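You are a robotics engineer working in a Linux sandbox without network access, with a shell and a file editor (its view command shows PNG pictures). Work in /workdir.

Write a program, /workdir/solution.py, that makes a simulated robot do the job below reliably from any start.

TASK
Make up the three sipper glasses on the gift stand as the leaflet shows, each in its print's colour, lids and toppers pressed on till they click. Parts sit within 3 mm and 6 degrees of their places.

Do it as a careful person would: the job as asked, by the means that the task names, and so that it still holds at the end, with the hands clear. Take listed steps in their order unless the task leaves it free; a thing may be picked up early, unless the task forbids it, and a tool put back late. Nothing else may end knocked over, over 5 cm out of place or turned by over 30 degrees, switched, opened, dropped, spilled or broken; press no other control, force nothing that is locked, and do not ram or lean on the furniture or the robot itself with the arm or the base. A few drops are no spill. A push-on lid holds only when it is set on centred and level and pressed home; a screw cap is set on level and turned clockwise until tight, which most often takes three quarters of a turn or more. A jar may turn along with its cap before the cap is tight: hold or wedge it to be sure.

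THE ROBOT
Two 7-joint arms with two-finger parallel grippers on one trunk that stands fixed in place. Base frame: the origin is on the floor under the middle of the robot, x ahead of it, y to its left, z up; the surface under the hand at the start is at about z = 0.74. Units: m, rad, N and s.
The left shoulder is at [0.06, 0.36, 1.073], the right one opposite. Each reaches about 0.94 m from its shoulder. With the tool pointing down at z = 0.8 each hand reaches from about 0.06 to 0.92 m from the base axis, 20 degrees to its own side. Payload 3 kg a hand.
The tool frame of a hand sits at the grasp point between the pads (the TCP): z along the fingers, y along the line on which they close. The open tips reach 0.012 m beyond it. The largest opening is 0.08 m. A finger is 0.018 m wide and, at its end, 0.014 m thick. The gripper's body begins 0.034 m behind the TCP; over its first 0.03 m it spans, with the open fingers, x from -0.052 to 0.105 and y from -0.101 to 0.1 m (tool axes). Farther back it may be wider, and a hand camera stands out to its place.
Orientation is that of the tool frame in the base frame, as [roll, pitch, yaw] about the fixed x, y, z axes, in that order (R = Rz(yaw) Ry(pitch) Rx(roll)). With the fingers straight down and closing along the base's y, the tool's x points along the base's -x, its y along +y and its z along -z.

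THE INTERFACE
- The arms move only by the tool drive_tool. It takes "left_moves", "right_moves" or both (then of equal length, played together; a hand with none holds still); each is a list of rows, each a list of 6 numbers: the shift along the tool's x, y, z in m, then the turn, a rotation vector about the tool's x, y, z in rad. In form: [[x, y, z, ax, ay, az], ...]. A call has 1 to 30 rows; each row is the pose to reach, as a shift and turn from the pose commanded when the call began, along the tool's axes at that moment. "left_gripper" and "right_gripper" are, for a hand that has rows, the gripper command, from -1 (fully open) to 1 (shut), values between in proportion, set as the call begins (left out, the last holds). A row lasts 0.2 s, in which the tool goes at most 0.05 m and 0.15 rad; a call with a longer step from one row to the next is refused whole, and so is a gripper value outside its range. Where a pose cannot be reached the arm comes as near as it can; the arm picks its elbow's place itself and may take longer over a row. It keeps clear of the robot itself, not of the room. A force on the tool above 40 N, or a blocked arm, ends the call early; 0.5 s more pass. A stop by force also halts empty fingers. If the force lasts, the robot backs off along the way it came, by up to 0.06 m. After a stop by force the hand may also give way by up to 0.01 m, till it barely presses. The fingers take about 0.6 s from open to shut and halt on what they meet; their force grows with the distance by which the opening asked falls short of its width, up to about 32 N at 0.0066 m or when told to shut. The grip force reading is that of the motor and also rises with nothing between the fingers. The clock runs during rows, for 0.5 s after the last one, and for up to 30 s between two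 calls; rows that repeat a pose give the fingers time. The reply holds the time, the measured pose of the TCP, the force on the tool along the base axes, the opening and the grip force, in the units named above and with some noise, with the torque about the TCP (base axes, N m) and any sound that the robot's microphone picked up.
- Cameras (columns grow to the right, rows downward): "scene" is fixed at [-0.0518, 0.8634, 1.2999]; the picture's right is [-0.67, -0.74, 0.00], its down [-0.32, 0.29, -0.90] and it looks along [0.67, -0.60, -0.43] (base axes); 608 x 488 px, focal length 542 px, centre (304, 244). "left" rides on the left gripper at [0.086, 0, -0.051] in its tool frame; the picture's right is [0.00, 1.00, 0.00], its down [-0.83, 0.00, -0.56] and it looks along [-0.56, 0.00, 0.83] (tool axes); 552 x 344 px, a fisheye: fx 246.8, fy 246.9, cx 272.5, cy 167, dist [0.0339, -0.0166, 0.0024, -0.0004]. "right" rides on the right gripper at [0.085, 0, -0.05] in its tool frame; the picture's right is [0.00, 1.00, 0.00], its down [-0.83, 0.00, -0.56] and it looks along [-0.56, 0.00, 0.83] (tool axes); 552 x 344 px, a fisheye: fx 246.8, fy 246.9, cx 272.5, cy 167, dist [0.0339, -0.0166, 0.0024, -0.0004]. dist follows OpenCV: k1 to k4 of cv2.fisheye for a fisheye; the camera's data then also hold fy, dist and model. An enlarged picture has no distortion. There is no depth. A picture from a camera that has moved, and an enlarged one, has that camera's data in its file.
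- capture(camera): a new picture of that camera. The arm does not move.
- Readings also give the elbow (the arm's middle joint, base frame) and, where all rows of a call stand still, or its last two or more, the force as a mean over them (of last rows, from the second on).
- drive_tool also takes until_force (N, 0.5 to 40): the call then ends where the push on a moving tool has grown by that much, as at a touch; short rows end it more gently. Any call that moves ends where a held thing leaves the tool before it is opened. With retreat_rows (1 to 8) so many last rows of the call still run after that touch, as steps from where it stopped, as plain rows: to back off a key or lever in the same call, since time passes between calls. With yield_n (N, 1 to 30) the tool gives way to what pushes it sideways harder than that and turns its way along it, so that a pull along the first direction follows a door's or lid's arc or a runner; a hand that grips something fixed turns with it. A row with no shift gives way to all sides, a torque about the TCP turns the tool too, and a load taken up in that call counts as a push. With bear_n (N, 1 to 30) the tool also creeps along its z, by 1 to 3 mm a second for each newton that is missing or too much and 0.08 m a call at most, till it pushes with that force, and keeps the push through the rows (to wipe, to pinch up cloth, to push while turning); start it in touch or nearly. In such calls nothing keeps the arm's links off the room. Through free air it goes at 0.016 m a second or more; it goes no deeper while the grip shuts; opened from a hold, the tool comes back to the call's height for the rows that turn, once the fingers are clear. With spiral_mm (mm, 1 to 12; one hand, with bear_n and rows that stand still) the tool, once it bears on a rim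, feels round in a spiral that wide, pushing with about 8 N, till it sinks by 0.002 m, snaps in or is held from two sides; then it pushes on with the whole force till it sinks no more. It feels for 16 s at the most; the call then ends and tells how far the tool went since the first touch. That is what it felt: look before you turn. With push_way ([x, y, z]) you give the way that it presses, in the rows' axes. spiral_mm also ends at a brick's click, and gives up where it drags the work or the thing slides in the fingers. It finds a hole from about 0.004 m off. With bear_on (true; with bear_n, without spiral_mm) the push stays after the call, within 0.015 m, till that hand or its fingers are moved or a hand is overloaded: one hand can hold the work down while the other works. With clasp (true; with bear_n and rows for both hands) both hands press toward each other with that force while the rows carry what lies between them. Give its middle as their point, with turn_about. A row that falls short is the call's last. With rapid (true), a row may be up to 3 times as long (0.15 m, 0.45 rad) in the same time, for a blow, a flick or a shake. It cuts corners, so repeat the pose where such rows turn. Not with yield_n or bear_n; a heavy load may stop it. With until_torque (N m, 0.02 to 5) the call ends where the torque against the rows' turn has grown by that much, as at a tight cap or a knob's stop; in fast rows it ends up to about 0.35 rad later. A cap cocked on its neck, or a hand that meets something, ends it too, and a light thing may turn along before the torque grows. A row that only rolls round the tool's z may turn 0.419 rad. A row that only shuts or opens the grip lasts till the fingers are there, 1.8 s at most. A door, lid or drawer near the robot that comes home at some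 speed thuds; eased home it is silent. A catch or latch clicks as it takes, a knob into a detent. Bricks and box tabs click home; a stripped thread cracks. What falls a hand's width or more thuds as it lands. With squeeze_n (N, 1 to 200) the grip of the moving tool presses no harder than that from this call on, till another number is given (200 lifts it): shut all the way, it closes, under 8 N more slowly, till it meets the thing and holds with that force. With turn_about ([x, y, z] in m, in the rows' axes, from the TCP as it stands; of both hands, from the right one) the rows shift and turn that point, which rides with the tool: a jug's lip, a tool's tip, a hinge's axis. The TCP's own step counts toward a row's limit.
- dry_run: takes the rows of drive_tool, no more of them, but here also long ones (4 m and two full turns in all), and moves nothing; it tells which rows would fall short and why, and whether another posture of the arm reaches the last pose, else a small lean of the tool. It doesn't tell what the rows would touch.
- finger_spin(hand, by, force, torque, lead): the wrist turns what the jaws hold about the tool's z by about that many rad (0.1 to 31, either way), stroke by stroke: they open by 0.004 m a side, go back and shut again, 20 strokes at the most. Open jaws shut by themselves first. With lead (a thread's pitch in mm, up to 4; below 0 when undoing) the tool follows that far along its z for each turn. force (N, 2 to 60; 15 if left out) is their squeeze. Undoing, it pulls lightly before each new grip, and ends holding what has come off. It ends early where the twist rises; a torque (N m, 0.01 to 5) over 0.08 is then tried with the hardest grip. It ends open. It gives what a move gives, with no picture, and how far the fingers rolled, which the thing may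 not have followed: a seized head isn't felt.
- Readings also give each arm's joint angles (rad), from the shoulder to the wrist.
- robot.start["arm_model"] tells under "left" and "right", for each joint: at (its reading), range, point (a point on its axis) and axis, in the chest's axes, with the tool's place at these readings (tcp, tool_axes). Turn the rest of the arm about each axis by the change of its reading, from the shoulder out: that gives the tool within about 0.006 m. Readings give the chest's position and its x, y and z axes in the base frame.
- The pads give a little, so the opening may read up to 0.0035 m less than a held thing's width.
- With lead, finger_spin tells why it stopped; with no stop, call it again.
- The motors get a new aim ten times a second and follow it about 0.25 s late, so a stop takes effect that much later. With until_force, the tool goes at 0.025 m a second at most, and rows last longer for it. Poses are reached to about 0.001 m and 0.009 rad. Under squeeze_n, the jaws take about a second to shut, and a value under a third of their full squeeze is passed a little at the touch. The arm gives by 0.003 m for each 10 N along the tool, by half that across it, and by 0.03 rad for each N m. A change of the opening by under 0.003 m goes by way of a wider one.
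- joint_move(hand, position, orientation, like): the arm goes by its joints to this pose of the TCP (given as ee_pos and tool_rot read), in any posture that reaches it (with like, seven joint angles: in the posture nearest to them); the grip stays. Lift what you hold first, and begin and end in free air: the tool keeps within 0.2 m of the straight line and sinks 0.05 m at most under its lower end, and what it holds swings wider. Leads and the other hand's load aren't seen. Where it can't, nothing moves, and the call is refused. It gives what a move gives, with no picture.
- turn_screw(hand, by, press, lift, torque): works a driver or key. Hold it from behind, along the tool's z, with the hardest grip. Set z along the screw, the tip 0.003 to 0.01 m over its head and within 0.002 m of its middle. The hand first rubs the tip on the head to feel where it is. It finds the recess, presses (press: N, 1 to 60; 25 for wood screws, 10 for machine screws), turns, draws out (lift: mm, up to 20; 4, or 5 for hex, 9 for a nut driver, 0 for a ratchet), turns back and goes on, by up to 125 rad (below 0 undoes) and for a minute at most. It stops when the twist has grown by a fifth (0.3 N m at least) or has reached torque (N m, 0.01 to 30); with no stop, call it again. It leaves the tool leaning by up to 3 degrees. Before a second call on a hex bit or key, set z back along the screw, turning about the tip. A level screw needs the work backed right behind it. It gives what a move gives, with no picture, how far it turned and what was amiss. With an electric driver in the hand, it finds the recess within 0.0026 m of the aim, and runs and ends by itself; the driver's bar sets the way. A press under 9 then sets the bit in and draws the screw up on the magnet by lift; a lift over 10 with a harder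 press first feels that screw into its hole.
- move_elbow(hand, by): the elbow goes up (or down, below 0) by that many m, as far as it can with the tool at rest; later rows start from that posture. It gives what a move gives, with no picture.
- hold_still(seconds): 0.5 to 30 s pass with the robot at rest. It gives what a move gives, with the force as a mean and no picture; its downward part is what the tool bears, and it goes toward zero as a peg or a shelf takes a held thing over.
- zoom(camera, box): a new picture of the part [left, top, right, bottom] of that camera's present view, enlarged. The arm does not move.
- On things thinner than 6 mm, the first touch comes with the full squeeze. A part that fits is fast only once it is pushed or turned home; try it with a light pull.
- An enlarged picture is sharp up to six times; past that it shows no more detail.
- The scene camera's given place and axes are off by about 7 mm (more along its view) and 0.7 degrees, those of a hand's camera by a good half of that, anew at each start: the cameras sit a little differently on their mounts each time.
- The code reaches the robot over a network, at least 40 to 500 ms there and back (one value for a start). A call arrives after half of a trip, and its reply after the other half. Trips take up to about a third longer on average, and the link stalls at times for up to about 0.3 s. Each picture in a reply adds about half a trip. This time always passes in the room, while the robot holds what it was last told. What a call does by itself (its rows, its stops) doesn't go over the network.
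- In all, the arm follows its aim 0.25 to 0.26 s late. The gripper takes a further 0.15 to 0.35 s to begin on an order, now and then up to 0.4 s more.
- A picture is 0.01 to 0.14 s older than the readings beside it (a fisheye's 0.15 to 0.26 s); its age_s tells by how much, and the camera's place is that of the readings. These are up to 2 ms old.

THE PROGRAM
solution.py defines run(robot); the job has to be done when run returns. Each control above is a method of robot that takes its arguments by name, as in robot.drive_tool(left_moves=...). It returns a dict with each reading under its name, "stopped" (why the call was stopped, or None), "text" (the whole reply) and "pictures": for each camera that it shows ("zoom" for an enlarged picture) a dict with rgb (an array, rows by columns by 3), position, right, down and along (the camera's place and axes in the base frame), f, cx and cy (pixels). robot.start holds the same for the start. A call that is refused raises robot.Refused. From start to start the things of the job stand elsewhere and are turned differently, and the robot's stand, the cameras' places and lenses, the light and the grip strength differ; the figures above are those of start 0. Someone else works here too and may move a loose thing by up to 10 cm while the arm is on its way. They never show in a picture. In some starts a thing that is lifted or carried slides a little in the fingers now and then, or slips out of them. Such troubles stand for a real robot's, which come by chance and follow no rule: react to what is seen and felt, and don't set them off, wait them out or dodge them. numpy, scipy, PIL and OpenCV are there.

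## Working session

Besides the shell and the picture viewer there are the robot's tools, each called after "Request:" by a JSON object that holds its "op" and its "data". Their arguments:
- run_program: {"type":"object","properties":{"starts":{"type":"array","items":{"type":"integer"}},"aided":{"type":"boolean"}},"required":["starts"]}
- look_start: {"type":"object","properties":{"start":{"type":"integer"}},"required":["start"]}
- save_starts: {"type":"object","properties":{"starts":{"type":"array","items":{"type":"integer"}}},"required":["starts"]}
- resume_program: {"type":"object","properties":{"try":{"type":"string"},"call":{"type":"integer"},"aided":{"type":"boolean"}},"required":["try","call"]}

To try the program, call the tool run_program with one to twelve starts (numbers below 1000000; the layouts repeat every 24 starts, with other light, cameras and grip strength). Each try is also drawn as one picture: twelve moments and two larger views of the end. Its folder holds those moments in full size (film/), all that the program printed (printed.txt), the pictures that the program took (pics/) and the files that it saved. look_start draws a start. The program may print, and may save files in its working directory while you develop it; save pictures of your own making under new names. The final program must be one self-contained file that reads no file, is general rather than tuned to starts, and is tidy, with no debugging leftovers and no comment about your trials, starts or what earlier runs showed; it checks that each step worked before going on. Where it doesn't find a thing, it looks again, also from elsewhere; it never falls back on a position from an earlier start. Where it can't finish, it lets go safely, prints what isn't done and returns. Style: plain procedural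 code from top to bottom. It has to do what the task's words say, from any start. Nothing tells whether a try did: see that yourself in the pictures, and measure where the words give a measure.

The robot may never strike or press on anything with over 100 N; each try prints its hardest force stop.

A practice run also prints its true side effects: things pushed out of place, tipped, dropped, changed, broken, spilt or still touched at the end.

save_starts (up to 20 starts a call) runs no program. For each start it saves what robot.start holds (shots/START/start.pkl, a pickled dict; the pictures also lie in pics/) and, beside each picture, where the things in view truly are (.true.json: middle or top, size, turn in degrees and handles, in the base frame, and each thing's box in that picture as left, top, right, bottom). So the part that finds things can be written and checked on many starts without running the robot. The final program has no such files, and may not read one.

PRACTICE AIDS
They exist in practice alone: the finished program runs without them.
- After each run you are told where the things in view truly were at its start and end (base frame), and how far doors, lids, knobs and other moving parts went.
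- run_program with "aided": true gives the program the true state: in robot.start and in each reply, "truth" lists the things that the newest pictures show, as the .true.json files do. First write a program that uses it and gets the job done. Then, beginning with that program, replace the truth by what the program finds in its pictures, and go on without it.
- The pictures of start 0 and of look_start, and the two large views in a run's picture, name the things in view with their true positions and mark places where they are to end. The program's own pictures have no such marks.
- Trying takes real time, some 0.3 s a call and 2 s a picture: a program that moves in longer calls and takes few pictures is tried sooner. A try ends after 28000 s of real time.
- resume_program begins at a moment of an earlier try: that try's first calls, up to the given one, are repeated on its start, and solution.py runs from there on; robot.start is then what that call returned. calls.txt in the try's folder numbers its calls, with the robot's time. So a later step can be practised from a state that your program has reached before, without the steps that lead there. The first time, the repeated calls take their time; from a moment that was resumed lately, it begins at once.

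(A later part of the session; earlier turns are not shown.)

```bash
cd /workdir; ls; wc -l dev/p?*.py; cat dev/p4.py
```

```text
an
dev
drops
mk
old
pics
py
runs
shots
solution.py
start0
  321 dev/p1.py
  323 dev/p2.py
  302 dev/p3.py
  299 dev/p4.py
  476 dev/p5.py
 1721 total
# ------------------------------------------------------------------ planning the moves

# For each kind: the height on its axis where it is gripped, the band that the pads may touch, its width.
GRIPS = {"boot": (0.011, (-0.010, 0.0105), 0.0574), "glass": (0.029, (-0.036, 0.043), 0.0498),
         "lid": (0.0075, (-0.002, 0.0089), 0.053), "straw": (0.056, (-0.066, 0.065), 0.0081),
         "topper": (0.005, (0.0017, 0.0084), 0.026)}
# What each kind is set on, in the leaflet's order, and how deep a part goes into or over each of these.
SEATS = {"boot": "stand", "glass": "boot", "lid": "glass", "straw": "lid", "topper": "straw"}
DEPTHS = {"stand": 0.0066, "boot": 0.019, "glass": 0.007, "lid": 0.0904, "straw": 0.010, "holder": 0.030}
# The tilts (degrees) at which each kind may be let go on the table, each with the tilt that it settles to.
RELEASES = {"boot": {0: 0, 20: 0, 40: 0, 90: 90, 105: 90, 180: 180}, "glass": {0: 0, 90: 90, 180: 180},
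            "lid": {0: 0, 20: 0, 40: 0, 90: 90, 100: 90, 180: 180}, "straw": {90: 90},
            "topper": {0: 0, 20: 0, 72: 72, 92: 72, 110: 72, 180: 180}}
PITCHES = sorted(range(-170, 181, 10), key=abs)
STAND = ("stand", None)
ORDER = list(itertools.product(SEATS, COLOURS))
FOREARM = np.array([[[0, 0.3], [-0.06, 0.06], [0, 0]]])  # the flat core of the forearm, from the wrist on
SPARE = 0.011  # how much wider than a part the fingers open
MARGINAL = 100  # the cost of a pose that will do if need be, but that no plan may count on


def others(*keys):
    return [part for key, part in state["things"].items() if key not in keys]


def obstacles(*keys):
    """Points on all that is known to stand on the table, these things left out."""
    return np.vstack([state["leaflet"]] + [surface(part) for part in others(*keys)])


def seated(key, below, support):
    """The part as it is to sit on that support."""
    kind, colour = key
    mouth = support["p"] + support["R"] @ [POCKETS[colour] * (kind == "boot"), 0, SHAPES[below[0]][:, 5].max()]
    middle = mouth + UP * (half_height(kind) - DEPTHS[below[0]])
    along = turn(UP * heading(state["things"][STAND]["R"][:, 0]))
    return dict(thing(kind, colour, middle, along), on=below, mouth=mouth, yaw_step=60 if kind == "topper" else 15)


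def home(key):
    """The part as it is to sit in the finished set."""
    below = STAND if key[0] == "boot" else (SEATS[key[0]], key[1])
    return seated(key, below, state["things"][below] if below in state["done"] | {STAND} else home(below))


def carried(pose, held):
    """A part that is given in the tool frame, in the base frame."""
    return dict(held, p=pose[0] + pose[1] @ held["p"], R=pose[1] @ held["R"])


def in_hand(pose, part):
    return dict(part, p=(part["p"] - pose[0]) @ pose[1], R=pose[1].T @ part["R"])


def box_distances(pose, boxes, points):
    low, high = np.float32(boxes).T[..., None]
    q = np.float32(pose[1].T @ points.T - (pose[0] @ pose[1])[:, None])
    q = q[:, ((q > low.min(1) - 0.09) & (q < high.max(1) + 0.09)).all(0)].copy()[:, None]
    outside = np.maximum(np.maximum(low - q, q - high), 0)
    return np.sqrt((outside * outside).sum(0).min(1, initial=1))


def room(hand, pose, gap, points):
    """How far the fingers, and the rest of the hand and the forearm, stay from the points and the furniture."""
    distances = box_distances(pose, hand_boxes(gap), points)
    joint = wrist(hand, *pose)
    forearm = box_distances((joint, forearm_axes(hand, *pose)), FOREARM, points)[0] - 0.052
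    corners = hand_corners(pose, gap)[6:].reshape(-1, 3)
    _, far, right, left = state["table"]
    return distances[:6].min(), min(distances[6:].min(), forearm, (corners[:, 2] - ground(corners)).min(),
                                    far + 0.02 - corners[:, 0].max(), corners[:, 1].min() - right + 0.025,
                                    joint[1] - right - 0.04, left + 0.12 - corners[:, 1].max())


def pose_cost(hand, pose, gap, points):
    """How awkward and tight a pose is; infinite where it is out of reach or hits something."""
    p, R = pose
    if R[2, 2] > -0.33 or not reaches(hand, p, R):
        return np.inf
    fingers, body = room(hand, pose, gap, points)
    if fingers < 0.0005 or body < 0.002:
        return np.inf
    return (3 * max(0, 1 - fingers / 0.008) + 3 * max(0, 1 - body / 0.025) + (angle(R[:, 2], -UP) / 50) ** 2
            + 0.15 * (wrist_turn(hand, p, R) + 0.3) ** 2 + 20 * max(0, abs(stretch(hand, p, R) - 0.475) - 0.195)
            + 4 * max(0, wrist_twist(hand, p, R) - 0.5) + 4 * max(0, -SIDE[hand] * p[1])
            + 3 * sum(is_near(pose, tried, 0.02, 20) for tried in state["failed"])
            + MARGINAL * (R[2, 2] > -0.45 or fingers < 0.0015 or body < 0.006))


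def cheapest(hand, options, bound):
    """Of (cost, pose) pairs under the bound, the cheapest one that the arm can take."""
    ranked = sorted((option for option in options if option[0] < bound), key=lambda option: option[0])
    return next((option for option in ranked[:6] if can_take(hand, option[1])), (np.inf, None))


def grip_places(hand, part, R):
    """Places for the tool on the part's axis, and a little short of it if the arm is stretched."""
    height = GRIPS[part["kind"]][0]
    long_side_down = part["kind"] in ("glass", "straw") and abs(part["R"][2, 2]) < 0.7
    for share in (1, 0.5, 0, -0.5, -1) if long_side_down else (1,):
        p = part["p"] + share * height * part["R"][:, 2]
        inward = R @ unit((shoulder(hand) - p) @ R * [1, 0, 1])
        for short in {np.clip(1.2 * (stretch(hand, p, R) - ARM_REACH + spare), 0, 0.02) for spare in (0.001, 0.008)}:
            yield 3 * (share < 1) + abs(share) * (share < 1), p + short * inward


def grip_poses(hand, part, pitch):
    """Tool poses that hold the part at this pitch to its axis, with the fingertips just clear of the ground."""
    _, band, width = GRIPS[part["kind"]]
    axis, petals = part["R"][:, 2], part["kind"] == "topper"
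    frame = part["R"] if petals else turn(shortest_turn(UP, axis)) @ turn(UP * heading(axis))
    touched = part["p"] + np.linspace(*band, 40)[:, None] * axis
    skin, foot = surface(part), part["p"][2] - drop(part["kind"], part["R"])
    for yaw in range(0, 360, 30 if petals else 10):
        R = frame @ tool(np.radians(yaw), pitch)
        if R[2, 2] > -0.55 or abs(R[2, 1]) > 0.42:
            continue
        for cost, p in grip_places(hand, part, R):
            corners = hand_corners((p, R), width + SPARE)[:6]
            floor = foot + (foot < (TABLE + MAT) / 2) * (ground(corners) - TABLE)
            pose = raised((p, R), max(0, (floor + 0.0015 - corners[..., 2]).max()))
            x, _, z = ((touched - pose[0]) @ R).T
            purchase = np.minimum(0.009 - abs(x), 0.009 - abs(z - 0.003)).max()
            if purchase > 0.0018 - 0.09 * width and box_distances(pose, hand_boxes(OPEN)[6:], skin).min() > 0.003:
                yield cost + 500 * max(0, 0.005 - purchase) + 2 * abs(R[2, 1]) + 1.5 * (petals and yaw % 60 > 0), pose


def put_poses(held, goal):
    """Tool poses that bring the held part to the goal's place and tilt, at each yaw that the goal allows."""
    axis = FINGERS_DOWN @ held["R"][:, 2]
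    base = turn(turn(UP * heading(axis))[:, 1] * np.radians(tilt(goal) - angle(axis, UP))) @ FINGERS_DOWN
    pointer = 2 if 45 < tilt(goal) < 135 else 0
    first = heading(goal["R"][:, pointer]) - heading(base @ held["R"][:, pointer])
    for yaw in range(0, 360, goal["yaw_step"]):
        R = turn(UP * (first + np.radians(yaw))) @ base
        yield goal["p"] - R @ held["p"], R


def best_put(hand, held, goal, points, bound=np.inf):
    gap = GRIPS[held["kind"]][2] + SPARE
    floor = goal["p"][2] - drop(goal["kind"], goal["R"]) - 0.005
    return cheapest(hand, [(pose_cost(hand, pose, gap, points) + MARGINAL * (stretch(hand, *pose) > 0.708), pose)
                           for pose in put_poses(held, goal)
                           if pose[1][2, 2] < -0.33 and hand_corners(pose, gap)[:6, :, 2].min() > floor], bound)


def lying(key, spot, lean, yaw=0.0):
    """The part on the ground at this spot, leaning by so many degrees toward the yaw."""
    R = turn(UP * yaw) @ turn([0, np.radians(lean), 0])
    return dict(thing(*key, np.r_[spot[:2], ground(spot) + drop(key[0], R)], R), yaw_step=15)


def free_spots(key, points):
    """Level spots of the table with room around them, for either hand and for both."""
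    spots = CELLS[::5, ::5][on_table(CELLS[::5, ::5], 0.06)]
    spots = spots[np.ptp(ground(spots[:, None] + 0.05 * circle(16)), axis=1) == 0]
    tall = np.vstack([points[points[:, 2] > MAT + 0.03]] + [surface(home(("lid", name))) for name in COLOURS])
    size = max(radius(key[0]), half_height(key[0]))
    free, wide = (KDTree(cloud[:, :2]).query(spots[:, :2])[0] - size for cloud in (points, tall))
    target = home(key)["p"]
    merit = np.minimum(free, 0.05) + np.minimum(wide, 0.13) - 0.05 * np.linalg.norm(spots - target, axis=1)
    chosen = []
    for hands in (HANDS, HANDS[:1], HANDS[1:]) * 2:
        handy = [abs(np.linalg.norm((spots - shoulder(hand))[:, :2], axis=1) - 0.56) < 0.16 for hand in hands]
        good = np.all([free > 0.012] + [np.linalg.norm(spots - spot, axis=1) > 0.08 for spot in chosen] + handy, 0)
        if good.any() and any(np.linalg.norm(target - shoulder(hand)) < 0.88 for hand in hands):
            chosen.append(spots[good][merit[good].argmax()])
    return chosen


def rests(key, points):
    """Free places where the part can be set down for a better grip, each with what the detour costs."""
    places = []
    for name, holder in state["things"].items():
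        if key[0] == "straw" and name[0] == "holder":
            users = [other for other, part in state["things"].items()
                     if other != name and np.linalg.norm((part["p"] - holder["p"])[:2]) < 0.018]
            if users in ([], [key]):
                places.append((5 + MARGINAL * len(users), seated(key, name, holder)))
    for rank, spot in enumerate(free_spots(key, points)):
        for lean, settled in RELEASES[key[0]].items():
            no_gain = settled > max(45, tilt(state["things"][key]) - 45)
            rest = dict(lying(key, spot, lean), settled=settled)
            rest["p"][2] += 0.014 * (key[0] == "straw")  # the fingertips may reach the table before a straw does
            places.append((5 + rank / 4 + settled / 15 + abs(lean - settled) / 10 + MARGINAL * no_gain, rest))
    return places


def aiming_cost(part, pitch):
    """What it costs to line a part up with its seat when it is held at this pitch; a long one may hide the seat."""
    hidden = MARGINAL * (part["kind"] in ("glass", "straw") and pitch > 35)
    return hidden if part["kind"] == "glass" and tilt(part) > 45 else hidden + (pitch / 13) ** 2


def shows_its_tip(held):
    """A straw has to be held near its top for the camera to look down on its tip."""
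    return held["kind"] != "straw" or held["p"] @ held["R"][:, 2] < -0.02


def moves(part, goals, hands, points):
    """Ever better ways to take the part to one of the goals: a hand, a grip and a pose to put it down."""
    gap, bound = GRIPS[part["kind"]][2] + SPARE, MARGINAL
    for pitch, hand in itertools.product(PITCHES, hands):
        detours = [detour + aiming_cost(part, pitch) * ("on" in goal) for detour, goal in goals]
        cost, pose = cheapest(hand, [(cost + pose_cost(hand, pose, gap, points), pose)
                                     for cost, pose in grip_poses(hand, part, pitch)], bound - min(detours, default=0))
        for detour, (_, goal) in zip(detours, goals):
            if cost + detour < bound and ("on" not in goal or shows_its_tip(in_hand(pose, part))):
                put_cost, put = best_put(hand, in_hand(pose, part), goal, points, bound - cost - detour)
                if put:
                    bound = cost + detour + put_cost
                    yield dict(key=(part["kind"], part["colour"]), hand=hand, pose=pose, goal=goal, put=put)


def can_move(key, hands):
    points = obstacles(key)
    goals = [(0, rest) for _, rest in rests(key, points)] + [(0, home(key))]
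    return any(moves(state["things"][key], goals, hands, points))


def plan(key, early, hands):
    """The best move that gets the part on; failing that, one to a spot from where there is such a move."""
    part, points = state["things"][key], obstacles(key)
    places = rests(key, points)
    relays = [place for place in places if place[0] < MARGINAL]
    onward = [(0, home(key))] + relays
    jobs = list(moves(part, relays if early else onward, hands, points))
    if not jobs and can_move(key, hands):
        alike = [rest for _, rest in places if "on" not in rest and abs(tilt(rest) - rest["settled"]) < 1
                 and (abs(tilt(rest) - tilt(part)) < 45 or key[0] == "straw")]
        for rest, yaw in itertools.product(alike, np.radians([0, 45, -45, 90, -90, 180] if tilt(part) < 135 else [0])):
            rest = dict(rest, R=turn(UP * yaw) @ rest["R"], yaw_step=360 if tilt(part) < 135 else 15)
            if any(moves(rest, onward, HANDS, points)) and (jobs := list(moves(part, [(0, rest)], hands, points))):
                break
    return jobs[-1] if jobs else None


def could_move(key, done=(), gone=()):
    """Whether the part could be moved with some of the others in their places and some out of the way."""
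    now = state["things"]
    state["things"] = {name: home(name) if name in done else part for name, part in now.items() if name not in gone}
    free = can_move(key, HANDS)
    state["things"] = now
    return free


def boxed_in(key):
    """Whether the part would be out of reach once those before it stand in their places."""
    number = ORDER.index(key)
    return not could_move(key, done=ORDER[:number], gone=ORDER[number + 1:])


def in_the_way(key):
    """The loose part that has to be moved before this one can be, or None."""
    things = state["things"]
    loose = [None] + sorted(set(ORDER) - state["done"] - {key},
                            key=lambda other: np.linalg.norm(things[other]["p"] - things[key]["p"]))
    return next((other for count, other in enumerate(loose) if could_move(key, gone=loose[:count + 1])), None)


def is_free(hand, pose, gap, points, held=None, margin=0.015):
    """Whether the hand and what it holds keep this margin at the pose."""
    if held:
        skin = surface(held)
        if box_distances(pose, np.array([[skin.min(0), skin.max(0)]]).transpose(0, 2, 1), points)[0] < margin:
            return False
        if (pose[0] + skin @ pose[1].T)[:, 2].min() < MAT + margin:
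            return False
    return pose[0][2] > MAT + 0.015 + margin and min(room(hand, pose, gap, points)) > margin


def lifted(hand, pose, gap, points, held=None, margin=0.015):
    """The pose, raised until it is free."""
    while pose[0][2] < 1.1 and not is_free(hand, pose, gap, points, held, margin):
        pose = raised(pose, 0.004)
    return pose


def travel(hand, goal, gap=None, held=None):
    """Go to the goal over all that is in the way; a held part stays low, so that it can't fall far. True on arrival."""
    start = measured(hand)
    points = obstacles(held and (held["kind"], held["colour"]))
    inner, height = state["table"][2] + 0.11, min(start[0][2], HIGH)
    least = (min if held else max)(height, goal[0][2])
    corners = [(np.r_[p[0], max(p[1], limit), least], R)
               for (p, R), limit in ((start, -1), (start, inner), (goal, inner), (goal, -1))]
    way, heights = corners[:1] + poses_through(hand, corners, 0.03), []
    for pose in way:
        pose = within_reach(hand, *raised(pose, max(0, height - least)))
        heights.append(lifted(hand, pose, max(gap or 0, finger_gap(hand)), points, held)[0][2])
        height = heights[-1] - 0.03
    apart = abs(np.arange(len(way))[:, None] - np.arange(len(way)))
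    heights = (heights - 0.03 * np.maximum(apart - 1, 0)).max(1)
    way = [within_reach(hand, *raised(pose, height - least)) for pose, height in zip(way, heights)]
    if move(hand, way, gap) and raise_elbow(hand):
        return is_near(measured(hand), goal, 0.002, 1) or move(hand, [goal])
    if not raise_elbow(hand):
        move(hand, way[np.argmin([np.linalg.norm(p - measured(hand)[0]) for p, _ in way])::-1])
    return False
```

```bash
cd /workdir; cat dev/p5.py
```

```text
# ------------------------------------------------------------------ looking around

SURVEY = {"left": (0.12, 0.36, 0.58), "right": (-0.05, -0.27)}
# Yaw and pitch (degrees), height of the tool and the target's place in the picture (degrees right, down).
MOUNT_VIEWS = [(-80, 0, 0.93, 0, 5), (-40, 0, 0.93, 28, -25), (-20, -15, 0.95, 0, 0), (0, 20, 1.08, 0, 0),
               (0, 28, 0.93, 0, 5), (40, 0, 0.93, -28, -25), (40, 0, 1.08, 25, -15), (80, 0, 0.93, 0, 5)]


def survey(shift):
    """Wide pictures of the whole table from above."""
    pictures = []
    for hand in HANDS:
        park(other_hand(hand))
        rise(hand, gap=0)
        for x, pitch, ys in ((0.68 - shift, 3, SURVEY[hand]), (0.5 - shift, 15, SURVEY[hand][::-1])):
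            for y in ys:
                move(hand, [(np.array([x, y - SIDE[hand] * shift, HIGH]), tool(0, pitch))])
                raise_elbow(hand)
                pictures.append(develop(zoom(hand, [142, 0, 402, 260])))
    return pictures


def leanings(hand, p, R):
    """The orientation, leaning ever farther so as to reach out to a far point or back to a near one."""
    outward = (p - shoulder(hand)) * [1, 1, 0]
    across = np.cross(unit(outward), UP) * np.sign(np.linalg.norm(outward) - 0.5)
    return [turn(across * lean) @ R for lean in np.radians(range(0, 50, 8))]


def go_to_view(hand, poses, gap, margin):
    """Take the first of the poses that the arm can get to, raised as far as it needs room. True if there is one."""
    points = obstacles()
    for pose in poses:
        pose = lifted(hand, pose, gap, points, margin=margin)
        if (reaches(hand, *pose) and is_free(hand, pose, gap, points) and can_take(hand, pose)
                and travel(hand, pose, gap)):
            return True
    return False


def measure_mount(hand, target):
    """Find how the camera sits on the hand, from views of one lid or boot. True if they agree."""
    park(other_hand(hand))
    offset, axes = state["mount"][hand]
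    sightings = []
    for yaw, pitch, height, right, down in MOUNT_VIEWS:
        poses = []
        for R in leanings(hand, target["p"], tool(heading(target["p"] - shoulder(hand)) + np.radians(yaw), pitch)):
            way = R @ axes @ np.r_[np.tan(np.radians([right, down])), 1]
            poses.append((target["p"] + way * (height + (R @ offset)[2] - target["p"][2]) / way[2] - R @ offset, R))
        if go_to_view(hand, poses, 0, 0.03):
            picture = develop(zoom_on(hand, target["p"], 0.055))
            part = best_match([picture], [target], grid(0.026, 0.0015), [6, 6, 6, 5, 5, 5])
            part = fit([picture], part, [20, 20, 20, 5, 5, 5])
            if part["score"] > 0.5:
                place, view = camera(picture)
                sightings.append((picture, (part["p"] - place) @ view))

    def misfit(x):
        state["mount_error"][hand] = x[:6]
        rows = [x[:3] / 0.006, x[3:6] / 0.01, (x[8:] - target["p"][2]) / 0.01]
        for picture, q in sightings:
            place, view = camera(picture)
            miss = (x[6:] - place) @ view - q
            along = miss @ unit(q)
            rows += [(miss - along * unit(q)) / 0.0002, [along / 0.003]]
        return np.concatenate(rows)

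    result = least_squares(misfit, np.r_[np.zeros(6), target["p"]], loss="soft_l1", x_scale=1e-3)
    agreed = len(sightings) >= 7 and np.percentile(abs(misfit(result.x)), 90) < 3
    state["mount_error"][hand] = result.x[:6] * agreed
    return agreed


def measure_mounts():
    """Measure the cameras' mounts that are still unknown, on the handiest targets first. True if one was."""
    targets = [part for part in others() if part["kind"] in ("lid", "boot") and part["score"] > FOUND]
    unknown = [hand for hand in HANDS if not state["mount_error"][hand].any()]
    return any([any(measure_mount(hand, target) for target in sorted(targets, key=lambda part: (
        np.linalg.norm(part["p"][:2] - [0.52, 0.2 * SIDE[hand]]) + tilt(part) / 200))[:4]) for hand in unknown])


def near_views(hand, part, R, distance, side):
    """Tool poses over the part and to either side of it, the side toward the table's middle first."""
    middle = part["p"] + UP * GRIPS[part["kind"]][0] * abs(part["R"][2, 2])
    side = np.copysign(side, R[1, 1] * (middle[1] - 0.1))
    return [(middle + UP * distance / 2 - leaning @ [0, sign * side, distance / 2], leaning)
            for leaning in leanings(hand, middle, R) for sign in (1, -1)]


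def end_views(hand, glass, way):
    """Tool poses from which the camera looks at one end of a lying glass."""
    eye = glass["p"] + 0.14 * way * unit(glass["R"][:, 2] * [1, 1, 0]) + 0.125 * UP
    turns = [R for yaw in np.radians(range(0, 360, 20)) for R in leanings(hand, eye, tool(yaw))]
    poses = [(eye - R @ state["mount"][hand][0], R) for R in turns]
    poses = [pose for pose in poses if (abs(fisheye_pixels(hand, pose, glass["p"]) - [276, 150]) < [170, 75]).all()]
    return sorted(poses, key=lambda pose: angle(pose[1][:, 2], -UP) / 15 + abs(wrist_turn(hand, *pose) + 0.5))


def look_at(hand, part, poses):
    """A picture of the part from the first of the poses that the arm can get to."""
    go_to_view(hand, poses, max(GRIPS[part["kind"]][2] + SPARE, 0.04), 0.015)
    return develop(zoom_on(hand, surface(part)[::9], 0.022))


def track(pictures, part, guesses, shifts, doubt, known, frame=np.eye(3)):
    """The part near where it is expected, or from the wider guesses if that fits clearly better."""
    near = best_match(pictures, [part], grid(0.002, 0.001), doubt, known, frame)
    far = best_match(pictures, guesses, shifts, doubt, known, frame)
    return far if far["score"] > 1.15 * near["score"] else near


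def either_way_up(pictures, part, known, steps=(0,)):
    """The best match near the part's pose or that pose turned over, its rim swung by so many steps each way."""
    kind, known = part["kind"], around(part, known)
    rolls = np.radians(range(0, 60, 10) if kind == "topper" else [0])
    swings = np.multiply(steps, 0.0025 / max(radius(kind), half_height(kind)))
    turns = [turn([a, b, 0]) @ turn(UP * roll) for a in swings for b in swings for roll in rolls]
    matches = [best_match(pictures, [dict(guess, R=guess["R"] @ R) for R in turns],
                          cube(0.006, 0.0015), [3, 3, 3, 5, 5, 5], known) for guess in (part, flipped(part))]
    # A glass's base passes for its mouth far more easily than its mouth for its base.
    best = max(matches, key=lambda match: match["score"] * (1 - 0.06 * match["R"][2, 2] * (kind == "glass")))
    if kind == "straw" and straw_paint(pictures, best, BAND, known) > straw_paint(pictures, best, -BAND, known):
        return flipped(best)
    return best


def examine(hand, part, R, known):
    """Look at a part from two sides. Gives it as measured (or None) and the pictures."""
    park(other_hand(hand))
    kind, doubt = part["kind"], [3, 3, 3, 5, 5, 5]
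    if kind == "glass" and abs(part["R"][2, 2]) < 0.7:
        views = [end_views(hand, part, way) for way in (1, -1)]
    else:
        views = [near_views(hand, part, R, distance, side) for distance, side in ((0.11, 0.07), (0.07, 0))]
    pictures = [look_at(hand, part, poses) for poses in views]
    best = either_way_up(pictures, part, known)
    if best["score"] < SURE[kind]:
        nearby = [other for other in find(pictures, kind, part["colour"], known)
                  if kind != "glass" or np.linalg.norm(other["p"] - part["p"]) < 0.02]
        best = min([best] + [either_way_up(pictures, other, known, range(-2, 3)) for other in [best] + nearby[:1]],
                   key=by_score)
    best = dict(fit(pictures, best, doubt, around(best, known)), score=best["score"])
    still = fit(pictures[-1:], best, [0.5] * 6, around(best, known))["score"] > FOUND
    return (best if best["score"] > FOUND and still else None), pictures


def note(key, part):
    """Keep a part's pose in mind; a straw that stands on the table does so in a holder."""
    state["things"][key] = part
    foot = part["p"] - UP * half_height("straw")
    if key[0] == "straw" and abs(part["R"][2, 2]) > 0.99 and foot[2] < MAT + 0.006:
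        state["things"]["holder", key[1]] = thing("holder", None, foot + UP * half_height("holder"))


def follow_stand(pictures):
    """If the stand has been moved, find it again and move what is on it along."""
    things = state["things"]
    stand, load = things[STAND], [things[key] for key in state["done"]]
    guesses = [dict(stand, R=turn(UP * yaw) @ stand["R"]) for yaw in np.radians(range(-30, 31, 2))]
    now = track(views_of(pictures, stand), stand, guesses, grid(0.11, 0.002), [3, 3, 0.1, 0.01, 0.01, 2], load)
    if not is_near((now["p"], now["R"]), (stand["p"], stand["R"]), 0.005, 2):
        for key in state["done"] | {STAND}:
            things[key] = carried((now["p"], now["R"]), in_hand((stand["p"], stand["R"]), things[key]))


def find_painted(pictures):
    """Find the furniture, the stand and the coloured parts that are not on it yet."""
    things, done = state["things"], state["done"]
    state["leaflet"] = np.zeros((0, 3))
    state["table"] = find_table(pictures)
    state["leaflet"] = find_leaflet(pictures)
    loose = [key for key in itertools.product(("lid", "boot", "straw", "topper"), COLOURS) if key not in done]
    for key in loose + [STAND] * (not done):
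        things.pop(key, None)
    if done:
        follow_stand(pictures)
    elif stand := find_stand(pictures):
        things[STAND] = stand
    for key in loose:
        known = [part for part in others() if part["kind"] != "glass" or "on" in part]
        if part := find_best(pictures, *key, known):
            note(key, part)


def identify_glasses(pictures, colours, prop):
    """Find the glasses of these colours and tell them apart by the colours of their prints."""
    things = state["things"]
    hints = [hint for hint in find(pictures, "glass", None, others(), prop) if hint["score"] > 0.8 * FOUND]
    glasses, evidence = [], []
    things.update({("hint", i): hint for i, hint in enumerate(hints)})
    for hint in hints:
        if len(glasses) == len(colours) or any(np.linalg.norm(hint["p"] - glass["p"]) < 0.045 for glass in glasses):
            continue
        hand = min(HANDS, key=lambda hand: np.linalg.norm(hint["p"] - shoulder(hand)))
        known = [part for key, part in things.items() if key[0] != "hint"] + glasses
        glass, views = examine(hand, hint, tool(heading(hint["p"] - shoulder(hand))), known)
        marks = glass and sum(print_marks(view, glass) for view in views)
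        if glass and (glass["score"] > 0.52 or marks.max() > 150):
            glasses.append(glass)
            evidence.append(marks)
    for key in [key for key in things if key[0] == "hint"]:
        del things[key]
    if len(glasses) == len(colours):
        order = max(itertools.permutations(colours), key=lambda order: sum(
            np.log(marks[COLOURS.index(colour)] + 30) for marks, colour in zip(evidence, order)))
        things.update({("glass", colour): dict(glass, colour=colour) for glass, colour in zip(glasses, order)})


def find_glasses(pictures):
    """Check that the known loose glasses are where they were, and look for the others."""
    things = state["things"]
    for key in [key for key in things if key[0] == "glass" and key not in state["done"]]:
        seen = best_match(views_of(pictures, things[key]), [things[key]], cube(0.003, 0.0015), [2] * 6)
        if seen["score"] < 0.7 * max(things[key]["score"], 0.6):
            del things[key]
    for prop in (None, "stand"):
        if missing := [colour for colour in COLOURS if ("glass", colour) not in things]:
            identify_glasses(pictures, missing, prop)


def all_found():
    return all(key in state["things"] for key in ORDER + [STAND])


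def look_around():
    """Survey the table and take stock, from other places again if something is missing. True if nothing is."""
    for shift in (0, 0.06, 0.12, 0.03):
        pictures = survey(shift)
        find_painted(pictures)
        if measure_mounts():
            find_painted(pictures)
        state["mats"] = find_mats(pictures, others())
        find_glasses(pictures)
        if all_found():
            return True
    return False


# ------------------------------------------------------------------ handling a part

CLICKING = ("lid", "topper")
# None is a look from beside the seat; a number is a push that many mm off along the camera's line of sight.
TRIES = (None, 0, 0, 1, -1, None, 0, 2, -2, None, 0, 3, -3, 1.5, -1.5)


def holds(job):
    return abs(finger_gap(job["hand"]) - GRIPS[job["key"][0]][2] + 0.001) < 0.0035


def let_go(job):
    """Open the fingers and rise straight off the part."""
    set_fingers(job["hand"], GRIPS[job["key"][0]][2] + SPARE)
    move(job["hand"], [backed(measured(job["hand"]), 0.035)])


def approach(key, early):
    """Choose a hand for the part, measure the part with that hand's camera and plan the job. None if that fails."""
    hands = list(HANDS)
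    while hands:
        park(*HANDS)
        job = plan(key, early, hands)
        part = job and examine(job["hand"], state["things"][key], job["pose"][1], others(key))[0]
        if part is None:
            del state["things"][key]
            return None
        note(key, part)
        hands.remove(job["hand"])
        job = plan(key, early, [job["hand"]])
        if job:
            return job
    return None


def grip(job):
    """Come down on the part and shut the fingers. True if they hold it; the job then tells how."""
    hand, pose, part = job["hand"], job["pose"], state["things"][job["key"]]
    gap = GRIPS[part["kind"]][2] + SPARE
    above = backed(pose, surface(part)[:, 2].max() - hand_corners(pose, gap)[:6, :, 2].min() + 0.008)
    if not (travel(hand, above, gap) and move(hand, [above])):
        return False
    if lower(hand, measured(hand)[0][2] - pose[0][2], 3, backed):
        move(hand, [backed(measured(hand), 0.001)])
    if measured(hand)[0][2] < pose[0][2] + 0.004:
        set_fingers(hand, 0)
    held = job["held"] = in_hand(measured(hand), part)
    held["p"][1] = 0
    held["R"] = turn(shortest_turn(held["R"][:, 2], held["R"][:, 2] * [1, 0, 1])) @ held["R"]
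    return holds(job)


def look_at_held(job, also=()):
    part = carried(measured(job["hand"]), job["held"])
    return develop(zoom_on(job["hand"], np.vstack([surface(part)[::9], *also]), 0.008))


def check_grip(job, picture):
    """Measure how the part sits in the fingers now."""
    held, pose = job["held"], picture["pose"]
    part = carried(pose, held)
    rolls = np.radians([0, -20, 20] if held["kind"] == "topper" else [0])
    swings = np.radians(np.arange(-24, 25, 2 if held["kind"] in ("straw", "glass") else 6))
    guesses = [carried((pose[0], pose[1] @ turn([0, swing, 0])), dict(held, R=held["R"] @ turn(UP * roll)))
               for swing in swings for roll in rolls]
    shifts = grid(0.008, 0.001)[:, [0, 2, 1]] * [held["kind"] != "straw", 1, 1]
    doubt = [0.4 if held["kind"] == "straw" else 1.5, 0.7, 2, 1.5, 3, 6]
    alike = [other for other in others(job["key"]) if other["colour"] == held["colour"] and other["kind"] != "glass"]
    part = track([picture], part, guesses, shifts @ pose[1].T, doubt, around(part, alike), pose[1])
    if part["score"] > HINT:
        job["held"] = in_hand(pose, part)


def set_down(job):
    """Stand or lay the held part on a free spot of the table. True if it got there."""
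    hand, key = job["hand"], job["key"]
    for height in (0.03, 0.016):
        pose = best_put(hand, job["held"], job["goal"], obstacles(key))[1]
        if not (pose and travel(hand, raised(pose, height), held=job["held"]) and holds(job)):
            return False
        check_grip(job, look_at_held(job))
    lower(hand, 0.035, 2.5)
    part = carried(measured(hand), job["held"])
    state["things"][key] = lying(key, part["p"], job["goal"]["settled"], heading(part["R"][:, 2]))
    return holds(job)


def find_support(job, pictures):
    """Measure the support in pictures that also show the held part, and set the goal on it. True if it shows."""
    key, below = job["key"], job["goal"]["on"]
    pictures = [blanked(picture, cover(picture, surface(carried(picture["pose"], job["held"])), 0.001))
                for picture in pictures]
    support = state["things"][below]
    doubt = [3, 3, 2, 0.2, 0.2, 1] if below == STAND else [3, 3, 2, 1, 1, 0.1]
    support = track(pictures, support, [support], cube(0.008, 0.001), doubt, around(support, others(below, key)))
    if support["score"] > 0.8 * FOUND:
        state["things"][below] = support
        job["goal"] = seated(key, below, support)
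    return support["score"] > 0.8 * FOUND


def push_in(job, nudge):
    """Lower the held part into its seat, and press a lid or topper till it clicks. True if it got there."""
    hand, held, goal = job["hand"], job["held"], job["goal"]

    def short():
        return carried(measured(hand), held)["p"][2] - goal["p"][2]

    state["heard"] = ""
    line_up(hand, held["p"] - half_height(held["kind"]) * held["R"][:, 2],
            goal["mouth"] + nudge * np.cross(measured(hand)[1][:, 1], UP))
    touched = lower(hand, short() + 0.006, 3)
    if held["kind"] not in CLICKING:
        return touched and abs(short()) < 0.0035
    if "snap" not in state["heard"] and short() < DEPTHS[goal["on"][0]] - 0.002:
        lower(hand, short() + 0.008, 15)
    return "snap" in state["heard"]


def hover(job, beside):
    """Hold the part just over its seat, or beside that, and take a picture of both. None if that fails."""
    hand, held, points = job["hand"], job["held"], obstacles(job["key"])
    pose = best_put(hand, held, job["goal"], points)[1]
    if pose is None:
        return None
    p, R = raised(pose, DEPTHS[job["goal"]["on"][0]] + 0.006)
    now = measured(hand)
    if np.linalg.norm((p - now[0])[:2]) < 0.02:
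        move(hand, [raised(now, max(0, p[2] - now[0][2]))])
    if beside:
        views = [lifted(hand, (p + R @ [-0.03, side, 0], R), finger_gap(hand), points, held) for side in (0.04, -0.04)]
        p, R = within_reach(hand, *min(views, key=lambda view: view[0][2] + stretch(hand, *view) / 10))
    arrived = move(hand, [(p, R)]) if is_near(measured(hand), (p, R), 0.02, 9) else travel(hand, (p, R), held=held)
    return look_at_held(job, [job["goal"]["mouth"] + 0.03 * circle(8)]) if arrived and holds(job) else None


def insert(job):
    """Line the held part up over its support by eye and push it in. True if it went all the way."""
    pictures = []
    for nudge in TRIES:
        picture = hover(job, beside=nudge is None)
        if picture is None:
            return False
        pictures = [picture] if nudge is None else [pictures[0], picture]
        # A straw's tip does not show well against the lid of its own colour.
        if nudge is None or job["key"][0] != "straw":
            check_grip(job, picture)
        if not find_support(job, pictures):
            return False
        if nudge is not None and tilt(carried(measured(job["hand"]), job["held"])) < 2 and push_in(job, nudge / 1000):
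            state["things"][job["key"]] = job["goal"]
            return holds(job)
    return False


def deliver(job):
    return insert(job) if "on" in job["goal"] else set_down(job)


def put_aside(job):
    """Set a part that did not get to its place, and is still held, down on a free spot or where it was."""
    part = state["things"][job["key"]]
    places = [rest for _, rest in sorted(rests(job["key"], obstacles(job["key"])), key=lambda rest: rest[0])]
    for job["goal"] in places + [dict(thing(*job["key"], part["p"], part["R"]), yaw_step=15, settled=tilt(part))]:
        if not holds(job) or deliver(job):
            return
    lower(job["hand"], measured(job["hand"])[0][2] - TABLE, 2.5)


def sits_right(job):
    """Look whether the part that was just let go sits on its place. One that has clicked on is not pulled off."""
    hand, key, goal = job["hand"], job["key"], job["goal"]
    distance, degrees = (0.015, 30) if key[0] in CLICKING else (0.004, 5)

    def at_home(part):
        return part["score"] > FOUND and np.linalg.norm(part["p"] - goal["p"]) < distance and tilt(part) < degrees

    move(hand, [raised(measured(hand), 0.02)])
    picture = develop(zoom_on(hand, surface(goal)[::9], 0.015))
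    seen = track([picture], goal, [goal], grid(0.008, 0.001), [2, 2, 1, 3, 3, 3], around(goal, others(key)))
    if not at_home(seen):
        seen = examine(hand, goal, measured(hand)[1], others(key))[0]
    state["things"][key] = seen or goal
    return at_home(seen) if seen else key[0] in CLICKING


def bring(key, early=False):
    """Take one part to its place, or if it is early for that, to a free spot. True when it is there."""
    state["failed"] = []
    for _ in range(4 if early else 9):
        park(*HANDS)
        blocker = in_the_way(key)
        job = state["job"] = approach(blocker or key, early or bool(blocker))
        if job:
            gripped = grip(job)
            arrived = gripped and deliver(job)
            if gripped and not arrived:
                put_aside(job)
            let_go(job)
            if arrived and not blocker and (early or job["goal"].get("on") == home(key)["on"] and sits_right(job)):
                return True
            if arrived:
                continue
            state["failed"].append(job["put"] if gripped else job["pose"])
        if not look_around():
            return False
    return False


def make_up_glasses():
    """The leaflet's steps in their order; a part that a step would box in is moved out of the way before it."""
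    for number, key in enumerate(ORDER):
        if key[1] == COLOURS[0]:
            for later in ORDER[number + 1:]:
                park(*HANDS)
                if boxed_in(later) and not bring(later, early=True) and not all_found():
                    return
        if not bring(key):
            return
        state["done"].add(key)


def run(machine):
    begin(machine)
    state.update(things={}, done=set(), failed=[], job=None, mats=np.zeros(CELLS.shape[:2]))
    try:
        if look_around():
            make_up_glasses()
    except robot.Refused as refusal:
        print(f"The robot refused a call: {refusal}")
        if state["job"] and "held" in state["job"]:
            put_aside(state["job"])
            let_go(state["job"])
    park(*HANDS)
    for kind, colour in ORDER:
        if (kind, colour) not in state["done"]:
            print(f"Not done: the {colour} {kind} is not in its place.")
```

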